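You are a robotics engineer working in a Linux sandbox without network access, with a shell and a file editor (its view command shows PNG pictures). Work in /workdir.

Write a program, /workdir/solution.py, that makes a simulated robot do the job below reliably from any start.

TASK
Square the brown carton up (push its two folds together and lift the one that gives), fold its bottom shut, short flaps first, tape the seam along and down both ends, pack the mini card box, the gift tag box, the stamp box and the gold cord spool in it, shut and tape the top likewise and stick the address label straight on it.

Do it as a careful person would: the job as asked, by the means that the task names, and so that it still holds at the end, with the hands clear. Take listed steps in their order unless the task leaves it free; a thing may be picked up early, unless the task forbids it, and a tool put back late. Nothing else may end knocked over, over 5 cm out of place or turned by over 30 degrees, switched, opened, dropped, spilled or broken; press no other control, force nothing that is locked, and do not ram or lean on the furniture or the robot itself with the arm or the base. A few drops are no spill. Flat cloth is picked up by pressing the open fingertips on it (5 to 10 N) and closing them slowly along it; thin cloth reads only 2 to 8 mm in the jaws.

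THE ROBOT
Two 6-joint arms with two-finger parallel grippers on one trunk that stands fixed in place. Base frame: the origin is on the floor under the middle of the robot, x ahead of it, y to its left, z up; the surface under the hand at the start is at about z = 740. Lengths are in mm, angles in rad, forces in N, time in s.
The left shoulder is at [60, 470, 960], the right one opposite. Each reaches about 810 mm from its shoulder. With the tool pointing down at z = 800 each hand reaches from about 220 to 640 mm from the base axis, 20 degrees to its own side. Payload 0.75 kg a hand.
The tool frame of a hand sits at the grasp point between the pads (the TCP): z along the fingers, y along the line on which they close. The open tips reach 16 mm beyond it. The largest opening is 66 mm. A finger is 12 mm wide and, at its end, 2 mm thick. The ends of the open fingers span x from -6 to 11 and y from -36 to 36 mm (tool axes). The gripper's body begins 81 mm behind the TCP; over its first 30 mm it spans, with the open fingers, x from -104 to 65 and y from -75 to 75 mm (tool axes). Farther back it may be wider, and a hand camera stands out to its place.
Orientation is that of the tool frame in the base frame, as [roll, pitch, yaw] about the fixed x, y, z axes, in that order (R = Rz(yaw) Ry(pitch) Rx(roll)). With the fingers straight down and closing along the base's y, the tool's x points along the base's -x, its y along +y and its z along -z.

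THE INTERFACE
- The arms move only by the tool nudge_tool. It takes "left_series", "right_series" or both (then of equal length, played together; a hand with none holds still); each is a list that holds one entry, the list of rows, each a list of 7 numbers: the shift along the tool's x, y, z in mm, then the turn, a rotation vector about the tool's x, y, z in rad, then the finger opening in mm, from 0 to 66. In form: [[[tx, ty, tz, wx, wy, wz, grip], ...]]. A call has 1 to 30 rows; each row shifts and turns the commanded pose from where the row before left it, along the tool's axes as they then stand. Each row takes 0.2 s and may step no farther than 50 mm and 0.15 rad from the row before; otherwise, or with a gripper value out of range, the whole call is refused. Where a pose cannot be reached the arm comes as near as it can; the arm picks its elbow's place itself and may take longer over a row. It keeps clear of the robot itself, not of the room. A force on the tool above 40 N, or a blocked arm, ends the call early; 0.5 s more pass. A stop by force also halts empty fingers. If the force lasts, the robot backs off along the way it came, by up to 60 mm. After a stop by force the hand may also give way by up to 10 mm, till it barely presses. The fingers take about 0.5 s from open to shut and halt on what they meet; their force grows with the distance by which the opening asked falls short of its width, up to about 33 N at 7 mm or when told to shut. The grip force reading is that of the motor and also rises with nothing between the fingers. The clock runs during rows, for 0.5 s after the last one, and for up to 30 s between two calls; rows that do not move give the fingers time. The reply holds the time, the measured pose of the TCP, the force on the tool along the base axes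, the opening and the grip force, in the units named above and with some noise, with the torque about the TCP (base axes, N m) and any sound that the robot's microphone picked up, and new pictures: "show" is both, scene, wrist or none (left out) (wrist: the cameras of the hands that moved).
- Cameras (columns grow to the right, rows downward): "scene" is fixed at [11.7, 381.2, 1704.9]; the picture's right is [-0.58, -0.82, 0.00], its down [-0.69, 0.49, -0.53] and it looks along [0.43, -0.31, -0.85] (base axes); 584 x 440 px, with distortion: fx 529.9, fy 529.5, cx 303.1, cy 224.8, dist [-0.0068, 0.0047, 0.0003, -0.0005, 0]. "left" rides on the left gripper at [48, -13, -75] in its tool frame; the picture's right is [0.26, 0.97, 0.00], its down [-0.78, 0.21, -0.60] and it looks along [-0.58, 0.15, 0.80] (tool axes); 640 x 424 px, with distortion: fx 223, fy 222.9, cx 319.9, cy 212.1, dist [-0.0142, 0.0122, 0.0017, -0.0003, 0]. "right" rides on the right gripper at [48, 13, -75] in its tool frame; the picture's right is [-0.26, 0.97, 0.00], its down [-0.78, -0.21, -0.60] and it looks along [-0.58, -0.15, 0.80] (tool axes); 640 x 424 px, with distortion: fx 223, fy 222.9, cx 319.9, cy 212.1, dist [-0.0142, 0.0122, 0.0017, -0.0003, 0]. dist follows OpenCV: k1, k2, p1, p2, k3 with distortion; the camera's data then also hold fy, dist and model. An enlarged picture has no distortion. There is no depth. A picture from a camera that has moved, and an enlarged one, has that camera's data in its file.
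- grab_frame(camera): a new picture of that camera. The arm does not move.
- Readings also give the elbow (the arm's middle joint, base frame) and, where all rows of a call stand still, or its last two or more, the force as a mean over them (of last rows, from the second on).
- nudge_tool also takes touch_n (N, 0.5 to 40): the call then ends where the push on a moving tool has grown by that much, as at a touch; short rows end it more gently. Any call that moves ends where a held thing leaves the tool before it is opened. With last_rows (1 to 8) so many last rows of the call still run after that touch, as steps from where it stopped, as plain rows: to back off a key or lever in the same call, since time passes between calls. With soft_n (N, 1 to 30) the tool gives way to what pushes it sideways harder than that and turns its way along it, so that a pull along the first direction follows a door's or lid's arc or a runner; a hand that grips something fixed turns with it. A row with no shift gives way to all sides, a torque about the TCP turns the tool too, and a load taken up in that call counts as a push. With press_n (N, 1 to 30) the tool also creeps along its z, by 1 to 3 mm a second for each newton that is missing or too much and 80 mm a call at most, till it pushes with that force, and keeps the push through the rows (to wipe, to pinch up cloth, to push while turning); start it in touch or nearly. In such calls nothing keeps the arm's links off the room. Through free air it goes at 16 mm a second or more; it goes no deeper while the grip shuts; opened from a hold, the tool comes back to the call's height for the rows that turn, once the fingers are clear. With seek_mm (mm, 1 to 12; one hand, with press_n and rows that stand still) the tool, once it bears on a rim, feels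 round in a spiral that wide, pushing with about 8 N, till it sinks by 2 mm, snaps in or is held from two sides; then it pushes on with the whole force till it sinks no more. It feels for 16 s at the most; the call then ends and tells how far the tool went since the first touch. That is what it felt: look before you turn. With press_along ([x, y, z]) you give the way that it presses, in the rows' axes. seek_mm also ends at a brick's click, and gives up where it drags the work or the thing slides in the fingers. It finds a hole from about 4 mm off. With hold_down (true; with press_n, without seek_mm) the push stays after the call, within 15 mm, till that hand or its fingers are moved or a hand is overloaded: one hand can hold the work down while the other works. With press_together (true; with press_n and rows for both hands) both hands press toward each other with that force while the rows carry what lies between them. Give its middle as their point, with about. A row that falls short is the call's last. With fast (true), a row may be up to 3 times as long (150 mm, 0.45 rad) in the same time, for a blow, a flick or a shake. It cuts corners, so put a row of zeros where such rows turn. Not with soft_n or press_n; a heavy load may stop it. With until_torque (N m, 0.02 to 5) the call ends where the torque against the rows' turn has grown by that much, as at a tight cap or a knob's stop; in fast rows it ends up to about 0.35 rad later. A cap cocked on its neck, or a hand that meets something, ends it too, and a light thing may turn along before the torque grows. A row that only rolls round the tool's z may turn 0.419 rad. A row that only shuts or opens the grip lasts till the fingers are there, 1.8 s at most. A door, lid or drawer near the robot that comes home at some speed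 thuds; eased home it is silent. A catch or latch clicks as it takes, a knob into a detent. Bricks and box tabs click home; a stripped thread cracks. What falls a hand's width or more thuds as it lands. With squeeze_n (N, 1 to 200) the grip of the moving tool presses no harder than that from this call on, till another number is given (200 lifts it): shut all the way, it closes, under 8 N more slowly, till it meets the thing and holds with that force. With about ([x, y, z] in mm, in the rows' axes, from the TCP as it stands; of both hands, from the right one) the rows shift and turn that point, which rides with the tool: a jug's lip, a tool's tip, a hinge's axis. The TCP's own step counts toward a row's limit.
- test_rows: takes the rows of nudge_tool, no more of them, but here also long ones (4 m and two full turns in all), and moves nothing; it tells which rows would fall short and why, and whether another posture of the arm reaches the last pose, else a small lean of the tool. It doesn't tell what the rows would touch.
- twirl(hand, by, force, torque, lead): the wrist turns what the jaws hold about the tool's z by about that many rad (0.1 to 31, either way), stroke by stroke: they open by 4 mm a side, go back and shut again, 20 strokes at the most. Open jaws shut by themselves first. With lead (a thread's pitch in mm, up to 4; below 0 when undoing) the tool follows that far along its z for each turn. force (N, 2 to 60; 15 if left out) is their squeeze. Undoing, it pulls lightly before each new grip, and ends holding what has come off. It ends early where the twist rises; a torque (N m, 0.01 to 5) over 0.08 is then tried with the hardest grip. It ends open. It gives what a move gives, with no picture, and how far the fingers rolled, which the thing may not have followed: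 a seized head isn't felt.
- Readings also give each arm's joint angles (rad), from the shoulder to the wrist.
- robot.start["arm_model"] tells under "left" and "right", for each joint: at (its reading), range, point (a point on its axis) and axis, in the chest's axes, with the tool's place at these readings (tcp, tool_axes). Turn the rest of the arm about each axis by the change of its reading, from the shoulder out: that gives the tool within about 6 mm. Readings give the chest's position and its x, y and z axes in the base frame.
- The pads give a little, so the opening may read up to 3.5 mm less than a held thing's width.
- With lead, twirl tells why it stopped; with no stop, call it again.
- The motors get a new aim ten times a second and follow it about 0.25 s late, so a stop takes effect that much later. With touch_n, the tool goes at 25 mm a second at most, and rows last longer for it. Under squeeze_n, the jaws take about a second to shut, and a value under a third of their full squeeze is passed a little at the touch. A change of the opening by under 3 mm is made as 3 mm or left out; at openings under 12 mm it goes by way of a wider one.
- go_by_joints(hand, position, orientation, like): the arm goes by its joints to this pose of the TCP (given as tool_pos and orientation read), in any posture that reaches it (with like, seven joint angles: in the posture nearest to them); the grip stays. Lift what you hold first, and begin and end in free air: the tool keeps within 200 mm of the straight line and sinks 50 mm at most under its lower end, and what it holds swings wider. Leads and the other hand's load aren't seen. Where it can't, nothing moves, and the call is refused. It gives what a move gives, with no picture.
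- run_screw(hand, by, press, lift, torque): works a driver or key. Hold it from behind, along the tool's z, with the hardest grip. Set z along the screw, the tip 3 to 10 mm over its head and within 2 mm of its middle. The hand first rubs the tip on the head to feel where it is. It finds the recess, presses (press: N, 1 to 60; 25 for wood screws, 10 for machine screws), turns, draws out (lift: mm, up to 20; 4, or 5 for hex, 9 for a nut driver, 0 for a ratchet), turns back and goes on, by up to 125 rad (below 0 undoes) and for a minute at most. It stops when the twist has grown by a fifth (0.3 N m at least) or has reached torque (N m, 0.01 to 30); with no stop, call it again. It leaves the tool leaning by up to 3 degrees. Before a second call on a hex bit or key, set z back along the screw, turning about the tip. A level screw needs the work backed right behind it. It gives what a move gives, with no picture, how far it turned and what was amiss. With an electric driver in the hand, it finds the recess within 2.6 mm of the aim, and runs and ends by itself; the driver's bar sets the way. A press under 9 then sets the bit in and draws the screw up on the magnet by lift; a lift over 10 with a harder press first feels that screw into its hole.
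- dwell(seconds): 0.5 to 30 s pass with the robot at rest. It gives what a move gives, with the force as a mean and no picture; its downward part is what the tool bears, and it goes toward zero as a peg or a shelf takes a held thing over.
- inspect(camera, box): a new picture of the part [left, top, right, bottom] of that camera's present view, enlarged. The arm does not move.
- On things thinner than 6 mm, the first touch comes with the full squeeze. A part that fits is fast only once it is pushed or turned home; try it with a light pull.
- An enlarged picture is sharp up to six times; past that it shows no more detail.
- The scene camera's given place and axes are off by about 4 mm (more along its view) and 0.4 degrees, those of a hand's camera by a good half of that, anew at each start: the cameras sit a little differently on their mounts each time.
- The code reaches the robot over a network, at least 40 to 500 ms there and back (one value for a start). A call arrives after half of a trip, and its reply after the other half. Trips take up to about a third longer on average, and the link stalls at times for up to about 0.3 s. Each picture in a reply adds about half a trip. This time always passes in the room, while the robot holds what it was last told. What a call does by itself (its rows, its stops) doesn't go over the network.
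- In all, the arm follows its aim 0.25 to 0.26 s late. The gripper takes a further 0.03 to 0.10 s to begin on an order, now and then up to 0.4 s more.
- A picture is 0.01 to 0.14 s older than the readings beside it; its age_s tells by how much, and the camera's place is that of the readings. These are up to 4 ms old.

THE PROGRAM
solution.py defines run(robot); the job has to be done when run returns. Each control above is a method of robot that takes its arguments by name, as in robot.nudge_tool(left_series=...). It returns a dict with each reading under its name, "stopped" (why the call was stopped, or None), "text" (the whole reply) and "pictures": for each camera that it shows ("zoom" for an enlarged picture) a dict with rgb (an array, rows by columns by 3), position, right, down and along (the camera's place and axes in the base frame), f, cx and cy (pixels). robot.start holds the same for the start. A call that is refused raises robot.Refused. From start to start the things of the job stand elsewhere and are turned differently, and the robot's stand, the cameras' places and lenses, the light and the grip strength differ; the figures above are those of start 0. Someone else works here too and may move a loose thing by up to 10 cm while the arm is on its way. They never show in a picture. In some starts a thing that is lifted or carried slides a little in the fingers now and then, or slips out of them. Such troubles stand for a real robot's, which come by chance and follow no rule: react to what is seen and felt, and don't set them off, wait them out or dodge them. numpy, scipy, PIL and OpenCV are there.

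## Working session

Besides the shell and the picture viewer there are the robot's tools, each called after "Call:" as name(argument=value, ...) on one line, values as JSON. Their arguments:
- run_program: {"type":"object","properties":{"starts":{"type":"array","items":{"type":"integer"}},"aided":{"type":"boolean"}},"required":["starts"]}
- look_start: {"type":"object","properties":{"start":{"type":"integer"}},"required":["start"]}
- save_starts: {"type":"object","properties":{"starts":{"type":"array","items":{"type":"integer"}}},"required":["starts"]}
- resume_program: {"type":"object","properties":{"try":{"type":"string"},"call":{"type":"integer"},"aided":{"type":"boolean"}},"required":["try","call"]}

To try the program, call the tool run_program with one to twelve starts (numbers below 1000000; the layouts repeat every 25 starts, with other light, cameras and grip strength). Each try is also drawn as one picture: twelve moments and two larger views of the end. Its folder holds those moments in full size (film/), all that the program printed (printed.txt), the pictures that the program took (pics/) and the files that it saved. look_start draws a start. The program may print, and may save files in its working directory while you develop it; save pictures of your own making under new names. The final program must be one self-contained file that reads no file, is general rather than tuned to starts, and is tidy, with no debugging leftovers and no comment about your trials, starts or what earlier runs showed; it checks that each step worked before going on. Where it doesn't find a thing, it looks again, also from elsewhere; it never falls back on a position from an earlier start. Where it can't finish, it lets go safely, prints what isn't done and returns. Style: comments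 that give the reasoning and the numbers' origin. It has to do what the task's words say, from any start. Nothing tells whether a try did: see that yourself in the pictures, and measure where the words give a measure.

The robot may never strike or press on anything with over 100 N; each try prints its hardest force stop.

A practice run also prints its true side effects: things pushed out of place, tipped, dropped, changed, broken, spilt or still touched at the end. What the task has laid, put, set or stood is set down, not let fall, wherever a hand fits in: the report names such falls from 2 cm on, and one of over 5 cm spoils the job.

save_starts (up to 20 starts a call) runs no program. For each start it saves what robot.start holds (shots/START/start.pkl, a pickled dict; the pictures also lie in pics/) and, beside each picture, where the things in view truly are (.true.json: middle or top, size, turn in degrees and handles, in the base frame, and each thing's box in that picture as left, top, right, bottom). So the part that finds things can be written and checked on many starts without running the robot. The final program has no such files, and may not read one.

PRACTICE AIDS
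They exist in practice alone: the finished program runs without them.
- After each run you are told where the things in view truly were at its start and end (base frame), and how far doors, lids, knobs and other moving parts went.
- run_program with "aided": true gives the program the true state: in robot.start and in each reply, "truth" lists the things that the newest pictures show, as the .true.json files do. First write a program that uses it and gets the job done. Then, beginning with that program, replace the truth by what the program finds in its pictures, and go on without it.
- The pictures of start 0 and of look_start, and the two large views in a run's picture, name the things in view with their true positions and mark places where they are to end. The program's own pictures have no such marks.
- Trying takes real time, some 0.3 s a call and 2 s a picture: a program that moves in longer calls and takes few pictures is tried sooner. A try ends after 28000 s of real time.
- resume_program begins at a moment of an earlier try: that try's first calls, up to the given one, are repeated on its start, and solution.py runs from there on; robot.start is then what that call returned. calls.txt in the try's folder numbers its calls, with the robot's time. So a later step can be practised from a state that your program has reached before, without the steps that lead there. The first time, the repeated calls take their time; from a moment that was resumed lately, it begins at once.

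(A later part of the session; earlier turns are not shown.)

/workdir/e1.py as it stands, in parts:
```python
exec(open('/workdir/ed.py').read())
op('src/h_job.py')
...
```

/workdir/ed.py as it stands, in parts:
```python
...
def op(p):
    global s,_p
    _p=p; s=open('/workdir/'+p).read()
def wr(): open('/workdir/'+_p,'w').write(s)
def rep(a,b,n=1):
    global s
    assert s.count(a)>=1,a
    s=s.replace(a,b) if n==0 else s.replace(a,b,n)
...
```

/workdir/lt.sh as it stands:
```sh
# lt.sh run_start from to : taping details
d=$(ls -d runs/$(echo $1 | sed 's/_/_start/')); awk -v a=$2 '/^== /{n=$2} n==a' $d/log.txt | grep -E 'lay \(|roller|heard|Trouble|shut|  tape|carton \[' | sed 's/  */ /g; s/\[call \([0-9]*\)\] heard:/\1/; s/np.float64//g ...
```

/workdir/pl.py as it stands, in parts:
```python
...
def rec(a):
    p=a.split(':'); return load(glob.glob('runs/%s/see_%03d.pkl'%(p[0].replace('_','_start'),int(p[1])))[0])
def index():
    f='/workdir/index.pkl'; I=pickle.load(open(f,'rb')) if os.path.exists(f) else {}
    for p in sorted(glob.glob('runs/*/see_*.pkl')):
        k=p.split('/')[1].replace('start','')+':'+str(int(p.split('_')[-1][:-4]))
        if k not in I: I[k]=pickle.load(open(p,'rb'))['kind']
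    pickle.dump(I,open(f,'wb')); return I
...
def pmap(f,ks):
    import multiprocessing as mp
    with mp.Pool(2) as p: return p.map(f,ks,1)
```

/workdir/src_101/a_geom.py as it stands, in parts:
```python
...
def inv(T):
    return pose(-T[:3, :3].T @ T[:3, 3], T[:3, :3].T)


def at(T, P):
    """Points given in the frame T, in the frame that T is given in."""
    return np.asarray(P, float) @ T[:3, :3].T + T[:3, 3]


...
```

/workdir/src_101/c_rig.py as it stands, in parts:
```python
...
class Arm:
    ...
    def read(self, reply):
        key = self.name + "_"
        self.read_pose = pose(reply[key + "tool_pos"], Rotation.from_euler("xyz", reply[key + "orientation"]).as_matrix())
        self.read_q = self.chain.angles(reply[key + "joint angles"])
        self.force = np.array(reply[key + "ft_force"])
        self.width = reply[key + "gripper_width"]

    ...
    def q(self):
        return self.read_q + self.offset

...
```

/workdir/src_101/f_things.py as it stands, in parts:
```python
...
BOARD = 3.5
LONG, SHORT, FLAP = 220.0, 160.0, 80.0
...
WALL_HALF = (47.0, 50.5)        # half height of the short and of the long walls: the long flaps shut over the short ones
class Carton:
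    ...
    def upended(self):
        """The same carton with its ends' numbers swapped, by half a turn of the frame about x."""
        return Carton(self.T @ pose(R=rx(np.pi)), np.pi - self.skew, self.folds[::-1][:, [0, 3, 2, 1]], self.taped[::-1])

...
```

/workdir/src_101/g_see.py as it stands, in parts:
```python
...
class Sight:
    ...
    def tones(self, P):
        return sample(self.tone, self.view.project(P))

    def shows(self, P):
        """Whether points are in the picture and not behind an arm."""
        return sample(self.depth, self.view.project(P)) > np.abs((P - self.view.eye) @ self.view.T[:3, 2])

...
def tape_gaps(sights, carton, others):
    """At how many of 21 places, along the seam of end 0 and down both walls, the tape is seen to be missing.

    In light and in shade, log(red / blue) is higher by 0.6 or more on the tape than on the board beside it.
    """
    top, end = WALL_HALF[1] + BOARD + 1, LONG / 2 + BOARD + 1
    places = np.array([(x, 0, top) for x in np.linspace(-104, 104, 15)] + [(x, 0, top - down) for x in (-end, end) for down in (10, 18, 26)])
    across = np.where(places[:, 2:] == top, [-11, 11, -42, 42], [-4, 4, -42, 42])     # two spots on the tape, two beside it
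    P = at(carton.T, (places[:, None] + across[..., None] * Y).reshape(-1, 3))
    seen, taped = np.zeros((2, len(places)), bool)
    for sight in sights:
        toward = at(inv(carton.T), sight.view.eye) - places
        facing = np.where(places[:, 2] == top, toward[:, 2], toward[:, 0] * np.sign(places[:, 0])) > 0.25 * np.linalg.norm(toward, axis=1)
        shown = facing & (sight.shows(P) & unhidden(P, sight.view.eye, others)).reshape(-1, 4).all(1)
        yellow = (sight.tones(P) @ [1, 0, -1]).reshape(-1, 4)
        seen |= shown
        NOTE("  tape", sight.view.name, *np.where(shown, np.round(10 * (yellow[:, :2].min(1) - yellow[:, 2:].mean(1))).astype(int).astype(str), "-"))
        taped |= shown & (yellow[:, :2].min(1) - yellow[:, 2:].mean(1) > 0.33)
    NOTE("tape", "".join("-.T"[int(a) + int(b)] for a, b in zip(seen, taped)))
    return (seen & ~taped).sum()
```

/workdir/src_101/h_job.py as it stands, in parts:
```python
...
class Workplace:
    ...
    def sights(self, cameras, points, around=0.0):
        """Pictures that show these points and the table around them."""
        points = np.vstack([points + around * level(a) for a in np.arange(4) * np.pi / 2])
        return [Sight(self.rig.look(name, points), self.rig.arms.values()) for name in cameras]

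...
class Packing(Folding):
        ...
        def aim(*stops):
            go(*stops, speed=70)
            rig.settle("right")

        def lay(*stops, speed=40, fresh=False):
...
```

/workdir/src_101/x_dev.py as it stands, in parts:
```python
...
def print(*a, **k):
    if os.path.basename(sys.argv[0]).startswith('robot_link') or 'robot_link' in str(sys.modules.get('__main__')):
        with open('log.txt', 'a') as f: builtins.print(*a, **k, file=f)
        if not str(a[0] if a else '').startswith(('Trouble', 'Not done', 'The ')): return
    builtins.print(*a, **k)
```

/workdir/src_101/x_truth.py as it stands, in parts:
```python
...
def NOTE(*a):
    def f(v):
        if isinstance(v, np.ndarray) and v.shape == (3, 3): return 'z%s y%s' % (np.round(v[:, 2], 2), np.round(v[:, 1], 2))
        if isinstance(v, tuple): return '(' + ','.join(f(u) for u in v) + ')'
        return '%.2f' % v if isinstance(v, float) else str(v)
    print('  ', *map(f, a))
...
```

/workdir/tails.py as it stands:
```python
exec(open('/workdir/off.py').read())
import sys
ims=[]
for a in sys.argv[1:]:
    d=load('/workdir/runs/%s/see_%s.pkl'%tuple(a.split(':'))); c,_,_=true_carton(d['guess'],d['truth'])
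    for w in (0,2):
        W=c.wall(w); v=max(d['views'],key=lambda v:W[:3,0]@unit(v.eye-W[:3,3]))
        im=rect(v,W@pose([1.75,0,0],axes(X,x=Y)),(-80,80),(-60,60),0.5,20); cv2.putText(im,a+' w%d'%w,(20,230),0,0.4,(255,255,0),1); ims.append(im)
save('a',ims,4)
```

View /workdir/v/a.png

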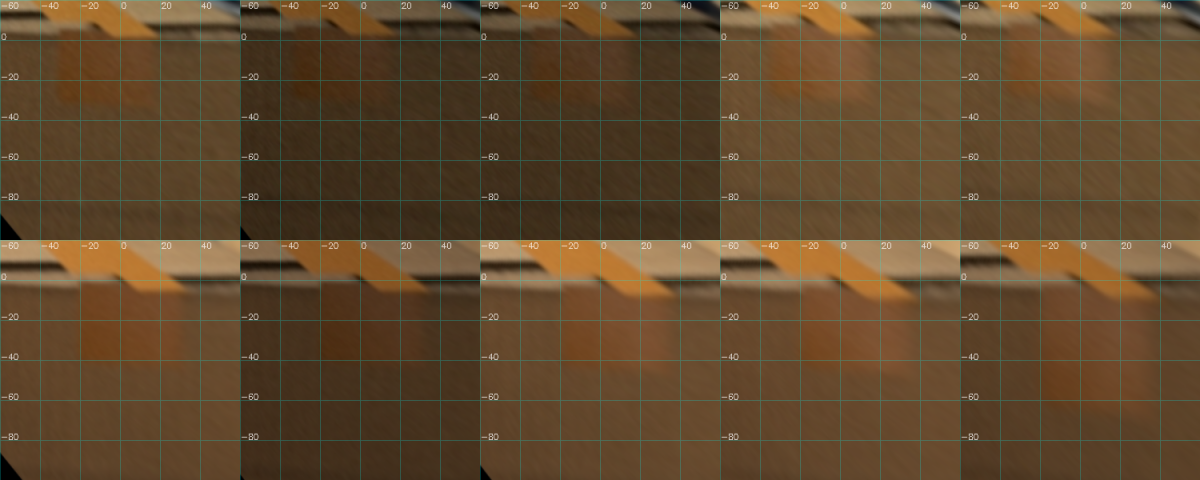

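```bash
cd /workdir && cat > r1.py <<'EOF'
exec(open('/workdir/pl.py').read())
I=index()
ks=[k for k,v in I.items() if k.startswith(sys.argv[1]) and v in ('seek_carton',)]
def f(k):
    d=rec(k); j=d['job']; c=j.carton
    if c.T[2,2]<-.7: c=c.upended()
    S=sights(d); out=''
    top, end = WALL_HALF[1] + BOARD + 1, LONG / 2 + BOARD + 1
    D=np.arange(6,92,4)
    for sg in (-1,1):
      places=np.array([(sg*end,0,top-down) for down in D])
      across=np.array([[-4,4,-42,42]]*len(places))
      P=at(c.T,(places[:,None]+across[...,None]*Y).reshape(-1,3))
      for s in S:
        toward = at(inv(c.T), s.view.eye) - places
        if (sg*toward[:,0]>0.25*np.linalg.norm(toward,axis=1))[0] and s.shows(P)[:12].all():
            t=s.tones(P); y=(t@[1,0,-1]).reshape(-1,4); q=y[:,:2].min(1)-y[:,2:].mean(1)
            out+=' | %d %s %.2f len %d'%(sg,s.view.name,q[2:6].min(),D[q>0.5*q[2:8].max()].max() if q[2:8].max()>.1 else 0)
    return k+out
for o in pmap(f,ks):
    if o: print(o)
EOF
cp r1.py tails.py; python3 tails.py 102_; sh lt.sh 102_200 232; grep -n "def lay" -B3 -A75 src/h_job.py | cut -d- -f2- | cut -c1-170
```

```text
102_200:336 | -1 left 0.81 len 58 | 1 right 0.23 len 38
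102_200:440 | -1 left 0.76 len 58 | 1 right 0.15 len 38
102_200:545 | -1 left 0.67 len 54 | 1 right 0.08 len 42
102_200:650 | -1 left 0.68 len 58 | 1 right 0.11 len 38
102_200:754 | -1 left 0.67 len 58 | 1 right 0.08 len 42
102_200:763 | -1 left 0.67 len 58
102_209:333 | -1 left 0.82 len 34 | -1 scene 0.77 len 38 | 1 right 0.24 len 42
102_209:437 | -1 left 0.79 len 34 | -1 scene 0.79 len 38 | 1 right 0.13 len 38
102_209:542 | -1 left 0.73 len 54 | -1 scene 0.82 len 58 | 1 right 0.14 len 42
102_209:650 | -1 left 0.68 len 54 | -1 scene 0.79 len 58 | 1 right 0.11 len 42
102_209:757 | -1 left 0.67 len 54 | -1 scene 0.80 len 58 | 1 right 0.06 len 62
102_209:766 | -1 left 0.63 len 54 | -1 scene 0.89 len 58
102_213:330 | -1 left 0.73 len 54 | 1 right 0.31 len 66
102_213:432 | -1 left 0.76 len 58 | 1 right 0.31 len 62
102_213:537 | -1 left 0.76 len 58 | 1 right 0.27 len 62
102_213:639 | -1 left 0.76 len 54 | 1 right 0.28 len 62
102_213:745 | -1 left 0.74 len 58 | 1 right 0.26 len 62
102_213:754 | -1 left 0.75 len 58
102_214:324 | -1 left 0.81 len 62 | 1 right 0.32 len 42
102_214:410
102_214:521 | -1 left 0.77 len 62 | 1 right 0.24 len 42
102_214:624 | -1 left 0.74 len 58 | 1 right 0.23 len 42
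102_214:726 | -1 left 0.71 len 58 | 1 right 0.18 len 42
102_214:735 | -1 left 0.70 len 58
 shut [-41.54 -3.37 2.21] 0.82
carton [250] K[415 -14 869] hd -35  skew 87 F0[90,90,90,90] err 8
 roller [268] [151 13 32] axis [0 -57 -5] w22 err [-5 0 -5 -4 1 -4]
 roller [272] [143 3 -14] axis [1 -57 0] w22 err [-7 0 -6 -5 1 -5]
 277 rip; lay (125.30,-36) [115 -1 -29]
 lay (125.30,-36) [94 -0 -12]
 279 rip; lay (125.30,-5) [90 -1 16]
 roller [283] [106 6 12] axis [0 -57 -1] w22 err [-5 1 -5 -5 1 -5]
 lay (96,11.80) [98 -1 11]
 289 rip; lay (88,11.80) [96 -0 10]
 290 rip, rip; lay (20,11.80) [28 -3 11]
 roller [295] [20 -4 19] axis [-1 -57 0] w22 err [-5 1 -4 -4 2 -4]
 lay (26,11.80) [27 1 9]
 302 rip, rip; lay (-40,11.80) [-35 -0 11]
 303 rip, rip, rip; lay (-110,11.80) [-112 -0 9]
 roller [307] [-144 -4 1] axis [-1 -57 0] w22 err [-3 0 0 -3 1 1]
 312 rip; lay (-125.30,-25) [-118 -1 -16]
 lay (-125.30,-25) [-104 -2 6]
 lay (-125.30,-43) [-103 -1 -4]
 315 rip; 318 snap;carton [332] K[416 -17 870] hd -33  skew 88 F0[90,90,90,90] err 8
 tape left 8 9 8 8 8 9 9 8 9 8 8 7 7 7 6 9 8 8 - - -
 tape right - - - 5 5 5 5 5 5 5 6 6 6 6 6 - - - 2 2 3
 tape scene 6 6 6 6 6 6 6 6 6 7 7 7 7 7 - - - - - - -
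 tape TTTTTTTTTTTTTTTTTT...
Trouble: the tape does not cover the seam and both ends.
carton [336] K[416 -17 869] hd -33  skew 87 F0[91,75,92,86] err 21 TRUE K[422 -21 871] hd -34 up[0 0 57] skew 88 F0[92,90,94,90] 
carton [341] K[416 -17 869] hd -33  skew 88 F0[87,75,87,70] err 27 TRUE K[422 -21 871] hd -34 up[0 0 57] skew 88 F0[92,90,94,90] 
    return S @ pose([0, -LABEL[1] / 2, 0], rz(np.pi * (slant < 0))) @ pose(-LABEL[0] / 2 * X)


54:def laying(S, pitch, slant, side):
    """Tool poses that bring the label's free end down and then go round it. They end 16 mm up, with the label curving
    down to the flap in an arc, and 4 mm of slack."""
    p, free = pitch * DEG, LABEL[0] - PINCH[0]
    flat = free - 16 * (p - np.sin(p)) / (1 - np.cos(p)) - 4
    arc = np.linspace([free, p + 0.75 * DROOP * np.cos(p)], [np.hypot(flat, 16), np.arctan2(16, flat)], 4)
    return [pinching(label_place(S, slant) @ pose([free - r * np.cos(a), 0, r * np.sin(a) + up]), pitch, slant, side)
            for (r, a), up in zip([arc[0], *arc], (30, 0, 0, 0, 0))]


def dabbing(L, R, spots):
    return [tip_pose(at(L, [*spot, 0]), R) for spot in spots]


# What a hand holds: the hand's arm, the thing's name, its frames on the way up from its place, and the jaws' opening there.
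Held = namedtuple("Held", "arm name way opening")


class Workplace:
    """Where things are, how to look at them and how to get about between them."""

    def __init__(self, robot):
        self.rig = Rig(robot)
        self.carton = self.last_seen = None     # the carton as it should be now, and as it was at the last look
        self.places = {}                        # frames of the other things
        self.things = {"table": [box(HERE, [-300, -1500, TABLE - 200], [1500, 1500, TABLE])],
                       "stand": [box(HERE, [-300, -640, 0], [186, 640, 844])] + [box(pose(y * Y), [0, -98, 0], [158, 98, 945]) for y in (-470, 470)]}
        self.goods = list(GOODS)                # those that are not packed yet
        self.held = self.grip = None            # grip is the tool's pose in the held thing's frame
        self.label_plan, self.label_laid, self.done = None, False, False

    # -- Getting about ------------------------------------------------------

    def scene(self, carton=None, without=(), more=(), other=None, stubs=()):
        """What an arm has to keep clear of; other is (hand, pose or None) for the other arm."""
        carton = carton or self.carton
        boxes = [b for name, some in self.things.items() if name not in without for b in some] + list(more)
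        if carton is not None and "carton" not in without:
            boxes += carton.boxes(stubs)
        if other is not None:
            arm = self.rig.arms[other[0]]
            other = arm_balls(arm, arm.aim_q if other[1] is None else arm.solve(other[1]))
        return Obstacles(boxes, other)

    def pick(self, hand, options, path, scenes, what, width=0.0):
        cost, choice = choose(self.rig.arms[hand], options, path, scenes, width)
        if choice is None:
            raise Trouble("the %s hand has no room to %s" % (hand, what))
        NOTE("pick", what, hand, cost, choice)
        if cost > 3: WHY(self.rig.arms[hand], path(choice), scenes, width)
        return choice

    def travel(self, rest=0, **poses):
        """Bring the hands to these poses by free ways: both at once, unless they would meet."""
        rig = self.rig
        goals = {h: rig.arms[h].solve(T) for h, T in poses.items()}
        if len(goals) == 2:
            joints = rig.rows_of(rest, **{h: route(rig.arms[h], q, self.scene()) for h, q in goals.items()})
            (a, radii_a, _), (b, radii_b, _) = (arm_balls(rig.arms[h], joints[h]) for h in HANDS)
            apart = np.array([(cdist(p, q) - radii_a[:, None] - radii_b).min() for p, q in zip(a, b)])
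            if apart.min() > min(40, apart[0] - 1, apart[-1] - 1):
                return self.ran(rig.play(joints))
        for h, q in goals.items():
            way = route(rig.arms[h], q, self.scene(other=(opposite(h), None)))
            self.ran(rig.play(rig.rows_of(rest, **{h: way})))

    def ran(self, through):
        if not through:
            raise Trouble("an arm met something that it should not have")

    def move(self, **how):
        self.ran(self.rig.move(**how))

    def approach(self, **poses):
        """Travel to just behind these poses, make sure that the carton is still there, then go in along the fingers."""
        self.travel(rest=1, **{h: T @ pose(-55 * Z) for h, T in poses.items()})
-
            go(*stops, speed=70)
            rig.settle("right")

871:        def lay(*stops, speed=40, fresh=False):
            rig.heard = ""
            for stop in stops:
                go(stop, speed=speed)
                roller = (inv(self.seam_frame()) @ rig.right.now @ inv(self.grip))[:3, 3]
                NOTE("lay", stop[:2], np.round(roller))
                if abs(roller[0] - stop[0]) > 45 and stop[1] > 0:
                    raise Trouble("the tape gun's roller is caught")
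            if "rip" not in rig.heard or "snap" in rig.heard and not fresh:
                raise Trouble("the tape did not run off in one piece")

        self.travel(right=self.gun_aim(160, 40, 102))
        measure((150, 25, 104))
        measure((145, -20, 108))
        aim((137, -36, 108))
        lay((wall, -36, 108, -4), (wall, -36, 108, -5.8), (wall, -5, 108, -5.8), fresh=True)
        measure((wall, 2, 105, -2.5), (124, 12, 102, -1.5), (118, 22, 102, -0.5), (106, 26, 100))
        aim((98, 19, 100))
        lay((96, ROLLER, 100, 0, -3), (88, ROLLER, 99, 0, -7), (20, ROLLER, 95, 0, -8))
        # The tape holds the flaps now, so the left hand can make way and hold the carton from the side.
        aside = self.seam_frame()[:3, :3] @ [-10, 70, 30]
        self.move(left=[left.now @ pose(-15 * Z), shifted(left.now @ pose(-30 * Z), aside)], speed=80, rest=1)
        measure((20, 20, 90))
        left.grip, S = 0, self.seam_frame()
        R = self.pick("left", stances(S[:3, :3] @ [0, -1, -1], 20), lambda R: [tip_pose(at(S, [30, 55, 2]), R)],
                      self.scene(without=["carton"], other=("right", None)), "hold the carton")
        hold = tip_pose(at(S, [30, 55, 2]), R)
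        self.move(left=[hold @ pose(-50 * Z), shifted(hold, 10 * Z), left.pressing(hold, -14 * Z)], speed=100, rest=1)
        aim((26, 19, 90))
        lay((26, ROLLER, 90, 0, -8), (-40, ROLLER, 80, 0, -8), (-110, ROLLER, 50, 0, -7), speed=60)
        measure((-122, ROLLER, 45, 0, -5), (-145, 10, 35), (-145, -10, 30))
        aim((-136, -25, 30))
        lay((-wall, -25, 30, 3), (-wall, -25, 30, 5.5), (-wall, -43, 30, 5.5))
        # Raising the handle brings the blade onto the tape.
        for elevation in (44, 48, 52, 56, 60, 64):
            go((-wall - (elevation - 44) / 5, -43, elevation, 5))
            if "snap" in rig.heard:
                break
        go((-170, -43, 50), (-170, 60, 60), speed=80)
        self.grip = pose(self.grip[:3, 3], axes(self.grip[:3, 2] * [1, 0, 1], y=-Y))      # unloaded, the jaws square the handle again
        self.move(left=[hold, hold @ pose(-60 * Z)], speed=60)

    def seal(self):
        if self.carton.folds[0, [1, 3]].max() < 70 * DEG:
            self.swing(*TAPING_PLACE, slack=2.5)
        self.locate("right", ["tape gun"])
        self.hold_shut()
        self.take_gun()
        self.tape()
        self.put_back()
        self.bend_wrist(False)
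        self.carton = self.carton.but(taped=True)
        try:
            sights = self.see_carton(right=(-58, 30, 310))     # low and near, so as to see the far wall
            gaps = tape_gaps(sights, self.carton, self.screens("carton"))
        finally:
            self.carton = self.last_seen = self.carton.but(taped=False)
        if gaps > 1:
            raise Trouble("the tape does not cover the seam and both ends")
        self.carton = self.carton.but(taped=True)
        self.carton = self.last_seen = self.carton if self.carton.taped[1] else self.carton.upended()

    # -- Goods --------------------------------------------------------------

    def pack(self, name):
        """Set one of the goods down in its corner of the carton."""
        self.face_robot(2.2)
        self.locate("left", [name])
        rig, arm, carton = self.rig, self.rig.left, self.carton
        size, (along, aside, height) = np.array(GOODS[name][0], float), GOODS[name][1]
        near = np.sign(carton.T[:3, 0] @ (arm.chain.shoulder - carton.T[:3, 3]))
        slot = carton.T @ pose([near * along, aside, BOARD - WALL_HALF[0] + height], rz(np.pi * (near * along < 0)))
        outward = np.sign(near * along * aside)

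        def carrying(choice):
            spin, offset, lean, tilt = choice
-
        end = hanging(x)[1]
        return pose(wanted[:3, 3], rz(heading(wanted[:3, 1]) - heading(end[:3, 1]))) @ pose(-end[:3, 3])

1041:    def lay_label(self):
        """Lay the label on, free end first; the left hand presses that end down while the right one lets go."""
        rig, left, right, S = self.rig, self.rig.left, self.rig.right, self.seam_frame()
        L, poses = label_place(S, self.label_plan[1]), laying(S, *self.label_plan)
        self.look_from(left=self.vantage("left", at(L, [57, 0, 50]), 120, 50, 330))
        self.travel(right=shifted(poses[0], 20 * Z))
        self.move(right=poses[0], speed=50, rest=2)
        rig.settle("right")
        self.confirm()
        error = self.label_error()
        over, *down = [error @ T for T in poses]
        self.move(right=[over] + down, speed=25, rest=1)
        spots = [(104, 0), (104, 24), (104, -24), (80, 0)]
        self.label_laid = True
        self.forget_held()
        R = self.pick("left", stances(-Z, 40), lambda R: dabbing(L, R, spots), self.scene(without=["carton"], other=("right", None)), "press the label")
        *first, hold = dabbing(L, R, spots)
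        left.grip = 0
        self.travel(left=shifted(first[0], 40 * Z))
        self.dab(left, first)
        self.move(left=[shifted(hold, 7 * Z), left.pressing(hold, -7 * Z)], speed=70, rest=1)
        rig.fingers(right=8)
        self.move(right=[shifted(down[-1], L[:3, :3] @ d) for d in ([-25, 0, 2], [-45, 0, 15])], speed=30, rest=1)
        self.move(right=right.aim @ pose(-40 * Z), left=shifted(hold, 60 * Z))

    def see_label(self):
        """The label's frame on the carton."""
        sights, S = self.see_carton(), self.seam_frame()
        L = find(sights, THINGS["label"], label_place(S, 1), [], 80)
        if L is None:
            raise Trouble("the label is not on the carton")
        NOTE("label at", at(inv(S) @ L, LABEL[0] / 2 * X), wrap(2 * heading((inv(S) @ L)[:3, 0])) / 2 / DEG)
        return pose([*L[:2, 3], S[2, 3]], rz(heading(L[:3, 0])))

    def press_label(self):
        """Press the label on in four rows of spots, two at a time."""
        L, spots = self.see_label(), [(x, 0) for x in np.linspace(107, 7, 8)]
        options = [((lean / 30) ** 2, axes(-Z, y=side * L[:3, 1]) @ ry(lean * DEG)) for lean in range(-40, 41, 10) for side in (1, -1)]
        (_, R), arm = min(((choose(arm, options, lambda R: dabbing(L, R, spots[::7]), self.scene(without=["carton"]), 56.0), arm)
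                           for arm in self.rig.arms.values()), key=lambda plan: plan[0][0])
        if R is None:
            raise Trouble("the hands have no room to press the label on")
        arm.grip = 18
        self.travel(**{arm.name: shifted(dabbing(L, R, spots)[0], 30 * Z)})
        self.dab(arm, dabbing(L, R, spots))
        self.rig.fingers(**{arm.name: 56})
        self.dab(arm, dabbing(L, R, spots[::-1]))
        self.move(**{arm.name: shifted(arm.aim, 40 * Z)})
        askew = wrap(2 * (heading(self.see_label()[:3, 0]) - heading(self.carton.T[:3, 0]))) / 2
        print("The carton is packed, taped and labelled; the label is %.0f degrees off the seam." % abs(askew / DEG))
        self.done = True


class Job(Packing):
    """The order of the steps, and what to do when one goes wrong."""

    def back_off(self):
        """Take the load off the hands, let go of the carton and draw back from it."""
        rig, scene = self.rig, self.scene()
        if self.held and self.held.name != "label" and self.held.arm.width < EMPTY:
            self.forget_held()
        for arm in rig.arms.values():
            if not (self.held and self.held.arm is arm):
                arm.grip = min(OPEN, arm.width + 14)
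        rig.move(speed=60, rest=3, **{h: arm.now for h, arm in rig.arms.items()})
        for h, arm in reversed(rig.arms.items()):
            T, away, up = arm.aim, -70 * arm.aim[:3, 2], 40 * Z
            if arm.load:
                away, up = 25 * unit(((T @ inv(self.grip))[:3, 3] - self.carton.T[:3, 3]) * [1, 1, 0]), 90 * Z
            elif scene.distance(T[:3, 3]) > 90:
                continue
            rig.move(speed=80, **{h: [shifted(T, within_reach(arm, T, shift)) for shift in (away, away + up)]})

    def recover(self, keep=None):
        """After trouble: get clear, see how the carton stands now, and put back what a hand holds, unless it is to keep it."""
        self.back_off()
```

```bash
cd /workdir; python3 tails.py 101_; python3 tails.py 094_; sed -n 835,870p src/h_job.py
```

```text
101_203:409 | 1 right -0.02 len 0 | 1 scene -0.05 len 0
101_206:295 | -1 scene 0.00 len 0
101_207:334 | -1 left 0.82 len 54 | 1 scene 0.27 len 58
101_207:378 | 1 right 0.22 len 62
094_103:70 | 1 scene -0.04 len 0
094_103:84 | 1 scene -0.02 len 0
094_103:98 | 1 scene -0.02 len 0
094_103:112 | 1 scene -0.04 len 0
094_103:126 | 1 scene -0.01 len 0
094_106:99 | -1 left -0.07 len 0 | -1 scene -0.06 len 0 | 1 right -0.05 len 0
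094_106:107 | -1 left -0.07 len 0 | -1 scene -0.04 len 0 | 1 right -0.04 len 38
094_106:115 | -1 scene -0.05 len 0
094_106:123 | -1 left -0.02 len 0 | -1 scene -0.06 len 0 | 1 right -0.05 len 0
094_106:127 | -1 left -0.02 len 0 | -1 scene -0.05 len 0 | 1 right -0.06 len 0
094_106:135 | -1 left -0.06 len 0 | -1 scene -0.05 len 0 | 1 right -0.04 len 34
094_106:143 | -1 left -0.06 len 0 | -1 scene -0.06 len 0 | 1 right -0.05 len 38
094_106:151 | -1 scene -0.07 len 0
094_106:159 | -1 left -0.02 len 0 | -1 scene -0.05 len 0 | 1 right -0.08 len 0
094_106:163 | -1 left -0.02 len 0 | -1 scene -0.05 len 0 | 1 right -0.06 len 0
094_106:171 | -1 left -0.07 len 0 | -1 scene -0.05 len 0 | 1 right -0.05 len 38
094_106:179 | -1 left -0.07 len 0 | -1 scene -0.06 len 0 | 1 right -0.05 len 34
094_106:187 | -1 scene -0.05 len 0
094_106:195 | -1 left -0.02 len 0 | -1 scene -0.04 len 0 | 1 right -0.07 len 0
094_106:199 | -1 left -0.02 len 0 | -1 scene -0.05 len 0 | 1 right -0.06 len 0
094_106:207 | -1 left -0.06 len 0 | -1 scene -0.06 len 0 | 1 right -0.04 len 34
094_106:215 | -1 left -0.06 len 0 | -1 scene -0.05 len 0 | 1 right -0.03 len 34
094_106:223 | -1 scene -0.04 len 0
094_106:231 | -1 left -0.02 len 0 | -1 scene -0.05 len 0 | 1 right -0.07 len 0
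094_106:235 | -1 left -0.01 len 0 | -1 scene -0.05 len 0 | 1 right -0.06 len 0
094_106:243 | -1 left -0.06 len 0 | -1 scene -0.05 len 0 | 1 right -0.03 len 34
094_106:251 | -1 left -0.07 len 0 | -1 scene -0.04 len 0 | 1 right -0.04 len 34
094_106:259 | -1 scene -0.04 len 0
094_106:267 | -1 left -0.02 len 0 | -1 scene -0.05 len 0 | 1 right -0.06 len 0
094_124:320 | -1 left -0.41 len 0
094_124:340 | -1 left 0.49 len 26 | 1 right -0.00 len 0 | 1 scene -0.05 len 0
        T = self.carton.T
        return pose(T[:3, 3] + (WALL_HALF[1] + BOARD) * Z, axes(Z, x=T[:3, 0] * np.sign(T[0, 0])))

    def gun_aim(self, along, up, elevation, push_along=0.0, push_up=0.0):
        """The aim that has the roller's middle at this place of the seam frame, pushing with this force."""
        S = self.seam_frame()
        G = gun_pose(at(S, [along, 0, up]), elevation, -S[:3, 0])
        force = S[:3, :3] @ [push_along, 0, push_up]
        # Beyond 0.4 N m the handle prises the jaws apart, and the gun turns in them by 25 degrees for each N m.
        held = at(G, GUN_HELD)
        torque = G[:3, 2] @ (np.cross(G[:3, 3] - held, -force) + np.cross(at(G, GUN_MIDDLE) - held, -4.4 * Z)) / 1000
        T = G @ turn_about(GUN_HELD, -np.sign(torque) * max(0.0, abs(torque) - 0.4) * 25 * DEG * Z) @ self.grip
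        return self.rig.right.pressing(T, force, at(inv(T), G[:3, 3]))

    def tape(self):
        """Tape the seam in one strip: up the far wall, along the top toward the robot, and down the near wall.

        The tape takes only where the roller presses within 12 mm of the seam, and is then heard to rip off its roll.
        Every push shifts the gun a little in the jaws, so it is measured anew before each stretch. The roller goes round
        the edges in the air, where it cannot hook behind them. A stop on the way is given as gun_aim takes it; the tape
        takes from 3 N on, and the handle's elevations are those that keep the roll clear of the carton.
        """
        rig, left = self.rig, self.rig.left
        wall = LONG / 2 + BOARD + ROLLER

        def go(*stops, speed=40):
            self.move(right=[self.gun_aim(*stop) for stop in stops], speed=speed, rest=1)

        def measure(*stops):
            go(*stops)
            self.see_held_gun()

        def aim(*stops):
            go(*stops, speed=70)
            rig.settle("right")
```

```bash
cd /workdir && cat > r2.py <<'EOF'
import re,glob
for f in sorted(glob.glob('runs/094*/log.txt')+glob.glob('runs/10[12]*/log.txt')):
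    t=open(f).read()
    for m in re.finditer(r'lay \(-110.*?(?=\n\s*carton|tape left|Trouble)',t,re.S):
        s=m.group(0)
        out=[]
        for l in s.split('\n'):
            l=l.strip()
            if l.startswith('lay (-125'): out.append('|'+l.split(')')[0].split(',')[1])
            elif 'rip' in l.split('grip')[0] or 'snap' in l: out.append(l[:60])
        print(f[5:17],' '.join(out)[:200])
EOF
python3 r2.py | head -60; cat lt.sh
```

```text
094_start102 |-25 [call 294] heard: rip |-25 [call 295] heard: rip |-43 [call 297] heard: snap
094_start102 |-25 [call 632] heard: rip |-25 [call 633] heard: rip |-43 [call 634] heard: snap, rip [call 635] heard: snap
094_start104 |-25 [call 295] heard: rip |-25 [call 296] heard: rip |-43 [call 298] heard: snap
094_start104 |-25 [call 627] heard: rip |-25 [call 628] heard: rip |-43 [call 629] heard: snap, rip [call 630] heard: snap
094_start120 [call 296] heard: rip |-25 |-25 |-43 [call 299] heard: rip [call 300] heard: rip [call 301] heard: snap
094_start120 [call 635] heard: rip |-25 |-25 |-43 [call 638] heard: rip [call 640] heard: snap
094_start124 [call 297] heard: rip |-25 |-25 |-43 [call 301] heard: rip [call 303] heard: snap
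094_start124 [call 638] heard: rip |-25 |-25 |-43 [call 641] heard: rip [call 643] heard: snap
101_start201 [call 310] heard: rip |-25 |-25 |-43 [call 316] heard: snap
101_start201 [call 655] heard: rip |-25 |-25 |-43 [call 658] heard: rip [call 660] heard: snap
101_start203 [call 304] heard: rip |-25 [call 305] heard: rip |-25 [call 306] heard: rip |-43 [call 309] heard: snap
101_start203 [call 671] heard: rip |-25 |-25 |-43 [call 674] heard: rip [call 676] heard: snap
101_start205 [call 309] heard: rip |-25 [call 310] heard: rip |-25 [call 311] heard: rip |-43 [call 313] heard: rip [call 314] heard: rip, snap
101_start205 [call 654] heard: rip |-25 |-25 |-43 [call 657] heard: rip [call 659] heard: snap
101_start206 [call 387] heard: rip |-25 |-25 |-43 [call 390] heard: rip [call 392] heard: snap
101_start206 [call 723] heard: rip |-25 |-25 |-43 [call 726] heard: rip [call 728] heard: snap
101_start207 |-25 [call 313] heard: rip |-25 [call 314] heard: rip |-43 [call 316] heard: snap
101_start207 |-25 [call 465] heard: rip |-25 [call 466] heard: rip |-43 [call 469] heard: snap
101_start207 |-25 [call 799] heard: rip |-25 [call 800] heard: rip |-43 [call 801] heard: snap, rip, snap, rip [call 802] heard: snap
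101_start221 |-25 [call 303] heard: rip |-25 [call 304] heard: rip |-43 [call 307] heard: snap
101_start221 |-25 [call 642] heard: rip |-25 [call 643] heard: rip |-43 [call 645] heard: snap
102_start200 [call 312] heard: rip |-25 |-25 |-43 [call 315] heard: rip [call 318] heard: snap
102_start200 [call 416] heard: rip |-25 |-25 |-43 [call 422] heard: snap
102_start200 [call 521] heard: rip |-25 |-25 |-43 [call 527] heard: snap
102_start200 |-25 [call 627] heard: rip |-25 [call 628] heard: rip |-43 [call 632] heard: snap
102_start200 |-25 [call 731] heard: rip |-25 [call 732] heard: rip |-43 [call 736] heard: snap
102_start209 [call 309] heard: rip |-25 |-25 [call 311] heard: rip |-43 [call 315] heard: snap
102_start209 [call 413] heard: rip |-25 [call 414] heard: rip |-25 [call 415] heard: rip |-43 [call 419] heard: snap
102_start209 [call 519] heard: rip |-25 |-25 |-43 [call 522] heard: rip [call 524] heard: snap
102_start209 [call 626] heard: rip |-25 |-25 [call 628] heard: rip |-43 [call 632] heard: snap
102_start209 [call 734] heard: rip |-25 |-25 [call 736] heard: rip |-43 [call 739] heard: snap
102_start211 [call 307] heard: rip |-25 [call 308] heard: rip |-25 [call 309] heard: rip |-43 [call 313] heard: snap
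102_start211 [call 653] heard: rip |-25 |-25 |-43 [call 656] heard: rip [call 657] heard: rip [call 658] heard: rip, snap
102_start212 [call 303] heard: rip |-25 |-25 [call 305] heard: rip |-43 [call 309] heard: snap
102_start212 [call 646] heard: rip |-25 |-25 [call 648] heard: rip |-43 [call 651] heard: snap
102_start213 |-25 [call 309] heard: rip |-25 [call 310] heard: rip |-43 [call 312] heard: snap
102_start213 |-25 [call 411] heard: rip |-25 [call 412] heard: rip |-43 [call 414] heard: snap
102_start213 |-25 [call 516] heard: rip |-25 |-43 [call 519] heard: snap
102_start213 [call 617] heard: rip |-25 [call 618] heard: rip |-25 |-43 [call 621] heard: snap
102_start213 |-25 [call 724] heard: rip |-25 [call 725] heard: rip |-43 [call 727] heard: snap
102_start214 [call 300] heard: rip |-25 |-25 |-43 [call 303] heard: rip [call 306] heard: snap
102_start214 [call 402] heard: snap, rip |-25 |-25 [call 404] heard: rip |-43
102_start214 [call 498] heard: rip |-25 [call 499] heard: rip |-25 [call 500] heard: rip |-43 [call 503] heard: snap
102_start214 [call 601] heard: rip |-25 |-25 [call 603] heard: rip |-43 [call 606] heard: snap
102_start214 [call 703] heard: rip |-25 |-25 [call 705] heard: rip |-43 [call 708] heard: snap
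# lt.sh run_start from to : taping details
d=$(ls -d runs/$(echo $1 | sed 's/_/_start/')); awk -v a=$2 '/^== /{n=$2} n==a' $d/log.txt | grep -E 'lay \(|roller|heard|Trouble|shut|  tape|carton \[' | sed 's/  */ /g; s/\[call \([0-9]*\)\] heard:/\1/; s/np.float64//g; s/\. / /g; s/\.\]/]/g; s/\[ /[/g; s/F1\[.*//; s/up\[[^]]*\]//' | awk '/^ [0-9]+ /{printf "%s;", $0; next} {print}' | cut -c1-140
```

```bash
cd /workdir && python3 - <<'EOF'
exec(open('/workdir/ed.py').read())
op('src/g_see.py')
rep("""    In light and in shade, log(red / blue) is higher by 0.6 or more on the tape than on the board beside it.
""","""    log(red / blue) is higher on the tape than on the board beside it: by 0.5 or more on top, and still by 0.15 on a
    wall that is seen against the light. Bare board varies by 0.03.
""")
rep("""    places = np.array([(x, 0, top) for x in np.linspace(-104, 104, 15)] + [(x, 0, top - down) for x in (-end, end) for down in (10, 18, 26)])
    across = np.where(places[:, 2:] == top, [-11, 11, -42, 42], [-4, 4, -42, 42])     # two spots on the tape, two beside it
""","""    places = np.array([(x, 0, top) for x in np.linspace(-104, 104, 15)]
                      + [(x, 0, top - down) for x in (-end, end) for down in (14, 22, 30)])
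    on_top = places[:, 2] == top
    across = np.where(on_top[:, None], [-11, 11, -42, 42], [-4, 4, -42, 42])     # two spots on the tape, two beside it
""")
rep("facing = np.where(places[:, 2] == top, toward[:, 2]","facing = np.where(on_top, toward[:, 2]")
rep("yellow[:, 2:].mean(1) > 0.33)","yellow[:, 2:].mean(1) > np.where(on_top, 0.25, 0.08))")
rep("""        NOTE("  tape", sight.view.name,""","""        TAILS(sight, carton)
        NOTE("  tape", sight.view.name,""")
wr()
op('src/h_job.py')
rep("aim((137, -36, 108))","aim((137, -42, 108))")
rep("lay((wall, -36, 108, -4), (wall, -36, 108, -5.8)","lay((wall, -42, 108, -4), (wall, -42, 108, -5.8)")
wr()
EOF
cat final.py; cat src/x_dev.py | cut -c1-220; cat ls.sh
```

```text
# final.py: the clean program, without the development hooks
import re
parts='a_geom b_kin c_rig d_cal e_plan f_things g_see h_job'.split()
s='\n\n\n'.join(open('/workdir/src/%s.py'%p).read().strip('\n') for p in parts)+'\n\n\ndef run(robot):\n    Job(robot).work()\n'
s=''.join(l for l in s.splitlines(True) if not re.match(r'\s*(NOTE\(|WHY\(|if cost > 3: WHY)',l))
assert 'NOTE' not in s and 'WHY' not in s
compile(s,'solution.py','exec'); open('/workdir/solution.py','w').write(s); print(s.count('\n'),'lines; longest',max(map(len,s.split('\n'))), 'over 140:',sum(len(l)>140 for l in s.split('\n')))

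import re, pickle, os, sys, json, traceback, time as _time
np.set_printoptions(linewidth=200, suppress=True, precision=2)
_dbg = []
def DEBUG(d): _dbg.append(d)
class Spy:
    """Counts calls and keeps the newest truth."""
    def __init__(self, robot, n=0):
        self._r, self.n, self.start, self.Refused, self.truth, self.log = robot, n, robot.start, robot.Refused, {}, []
        self.since = {}; self._take(robot.start)
    def _take(self, r):
        self.last = r
        if 'time_s' in r: self.t = r['time_s']
        if r.get('pictures'):
            self.fresh = {t['name']: t for t in r.get('truth') or []}
            self.truth.update(self.fresh); self.since.update(self.fresh)
        else: self.since = {}
    def __getattr__(self, name):
        f = getattr(self._r, name)
        def g(**kw):
            r = f(**kw); self.n += 1; self._take(r)
            extra = [l for l in r['text'].split('\n') if not re.fullmatch(r'stops so far: \d+, the hardest at \d+ N', l) and not l.startswith(('left_', 'right_', 'time_s', 'chest', 'left joints', 'right joints'))]
            if name == 'nudge_tool' and extra: print('   [call %d] %s' % (self.n, ' | '.join(extra)[:300]))
            return r
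        return g
def dump(obj):
    if isinstance(obj, (Rig, Arm, Chain, View)) or type(obj).__name__ in ('Job', 'Carton', 'Gun'):
        return ('#obj', type(obj).__name__, {k: dump(v) for k, v in obj.__dict__.items() if k not in ('robot', 'left', 'right') and not callable(v)})
    if type(obj).__name__ == 'Held': return ('#held', obj.arm.name) + tuple(obj[1:])
    if isinstance(obj, dict): return {k: dump(v) for k, v in obj.items()}
    if isinstance(obj, (list, tuple)): return type(obj)(dump(v) for v in obj)
    return obj
def undump(d):
    if isinstance(d, tuple) and len(d) == 3 and isinstance(d[0], str) and d[0] == '#obj':
        o = object.__new__(globals()[d[1]]); o.__dict__.update(undump(d[2]))
        if d[1] == 'Job' and getattr(o, 'held', None): o.held = Held(o.rig.arms[o.held[1]], *o.held[2:])
        if d[1] == 'Carton': o.__dict__.setdefault('taped', (False, bool(o.folds[1, 1] > 1)))
        if d[1] == 'Rig': o.left, o.right = o.arms['left'], o.arms['right']
        return o
    if isinstance(d, dict): return {k: undump(v) for k, v in d.items()}
    if isinstance(d, (list, tuple)): return type(d)(undump(v) for v in d)
    return d

def checkpoint(job, name):
    """Save the state so that a later run can resume here."""
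    n = job.rig.robot.n
    pickle.dump(dump(dict(job=job, n=n, truth=job.rig.robot.truth)), open('ck_%s.pkl' % name, 'wb'))
    print('== checkpoint %s at call %d, t=%.1f' % (name, n, job.rig.robot.t))
def restore_any(robot, options):
    def miss(o):
        run, name = o; d = undump(pickle.load(open('/workdir/runs/%s/%s.pkl' % (run, ('ck_%03d' if os.path.exists('/workdir/runs/%s/ck_%03d.pkl' % (run, name)) else 'see_%03d') % name), 'rb')))
        return sum(np.abs(a.read_q - a.chain.angles(robot.start[h + '_joint angles'])).sum() for h, a in d['job'].rig.arms.items())
    return restore(robot, *min(options, key=miss))
def restore(robot, run, name):
    d = undump(pickle.load(open('/workdir/runs/%s/%s.pkl' % (run, ('ck_%03d' if os.path.exists('/workdir/runs/%s/ck_%03d.pkl' % (run, name)) else 'see_%03d') % name), 'rb'))); d.setdefault('n', name)
    job = d['job']; job.rig.robot = Spy(robot, d['n']); job.rig.robot.truth = d['truth'] | job.rig.robot.truth
    for h, a in job.rig.arms.items():
        was = a.read_q; a.read(robot.start)
        if np.abs(was - a.read_q).max() > 0.01: print('!! resume mismatch', h, was, a.read_q)
    return job
def keep(name, obj): pickle.dump(dump(obj), open(name + '.pkl', 'wb'))
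def tell(rig, label='', look=True):
    """Print the carton's true state."""
    if look: rig.look('scene')
    T = rig.robot.fresh; s = label + ' [%d]' % rig.robot.n
    if 'brown carton' in T: c = T['brown carton']; s += ' C %s yaw %s tilt %s' % (c['centre'], c['yaw'], c['tilt'])
    if 'brown carton inside' in T: s += ' in %s' % T['brown carton inside']['top']
    for n, t in sorted(T.items()):
        if 'now' in t and abs(t['now']) > 0.5 and n not in ('brown carton back wall',): s += ' %s=%d' % (''.join(w[0] if w not in ('back',) else 'K' for w in n.split()[2:]), t['now'])
    for h, a in rig.arms.items(): s += ' |%s d%s F%s w%.0f' % (h[0], np.round(a.now[:3, 3] - a.aim[:3, 3]), np.round(a.force), a.width)
    print(s)
def gun_truth(rig):
    t = rig.robot.fresh.get('red tape gun'); return t and {k: t[k] for k in ('centre', 'yaw', 'tilt', 'handles') if k in t}

import builtins
def print(*a, **k):
    if os.path.basename(sys.argv[0]).startswith('robot_link') or 'robot_link' in str(sys.modules.get('__main__')):
        with open('log.txt', 'a') as f: builtins.print(*a, **k, file=f)
        if not str(a[0] if a else '').startswith(('Trouble', 'Not done', 'The ')): return
    builtins.print(*a, **k)
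# ls.sh RUN : short summary of each try of a run
for d in runs/$1_start*; do echo "#### $d"; python3 - $d/log.txt <<'PY'
import sys,re
L=open(sys.argv[1]).read().split('\n'); o=[]; errs=[]; 
for l in L:
    l=re.sub(r' +',' ',l); l=re.sub(r'F1\[[^]]*\]|up\[0 0 57\] ','',l)
    if l.startswith('=='): o.append(' '+l[3:].strip().replace('fold_short ','').replace(' True','').replace(' False','').replace('pack ','')[:15]+';')
    elif l.startswith(('Trouble','The ','Not done',' seek','Traceback',' Traceback'," ['",'A move')) or 'stopped in' in l and 'call' in l or 'out of reach' in l and 'call' in l or 'refused' in l: o.append('\n  !'+l[:150]+'\n')
    elif l.startswith('carton'):
        m=re.search(r'err (\d+)',l)
        if m: errs.append(int(m[1]))
        if m and int(m[1])>17: o.append('\n  ?'+l[:170]+'\n')
    elif l.startswith((' label at',' floor',' room')) or re.match(r' tape [-T.]{21}',l): o.append(l[:70])
    elif 'heard' in l and re.search('thud|click|crack|snap, rip|rip, snap',l): o.append(l.replace('[call ','[').replace(' heard:',''))
    elif re.match(r' (pick|plan|pack|label|square|short|slide) ',l):
        m=re.search(r' (\d+\.\d\d) ',l)
        if m and 5<float(m[1])<12 and not l.startswith((' plan [1]',' plan [3]',' short')): o.append(' $'+l[:m.end()])
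print(''.join(o).replace('\n\n','\n')); print('carton err median',sorted(errs)[len(errs)//2] if errs else None)
PY
done
```

```bash
cd /workdir && python3 - <<'EOF'
exec(open('/workdir/ed.py').read())
op('src/g_see.py')
rep("""        TAILS(sight, carton)
""","")
rep("""    return (seen & ~taped).sum()""","""    NOTE("tails", tail_lengths(sights, carton))
    return (seen & ~taped).sum()""")
wr()
open('src/x_truth.py','a').write('''
def tail_lengths(S, c):
    top, end, D, out = WALL_HALF[1] + BOARD + 1, LONG / 2 + BOARD + 1, np.arange(6,92,4), ''
    for sg in (1,-1):
      places=np.array([(sg*end,0,top-down) for down in D]); across=np.array([[-4,4,-42,42]]*len(places))
      P=at(c.T,(places[:,None]+across[...,None]*Y).reshape(-1,3))
      for s in S:
        toward = at(inv(c.T), s.view.eye) - places
        if (sg*toward[:,0]>0.25*np.linalg.norm(toward,axis=1))[0] and s.shows(P)[:12].all():
            t=s.tones(P); y=(t@[1,0,-1]).reshape(-1,4); q=y[:,:2].min(1)-y[:,2:].mean(1)
            out+=' %s %.2f %d'%('far' if sg>0 else 'near',q[2:6].min(),D[q>0.5*q[2:8].max()].max() if q[2:8].max()>.1 else 0); break
    return out
''')
op('ls.sh'); rep("(' label at',' floor',' room')","(' label at',' floor',' room',' tails')"); wr()
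EOF
sh b.sh; python3 dall.py 1 0 9 | tail -3 | cut -c1-200
```

```text
9: square_up(13s) ok 21 steps 5032 rows
```

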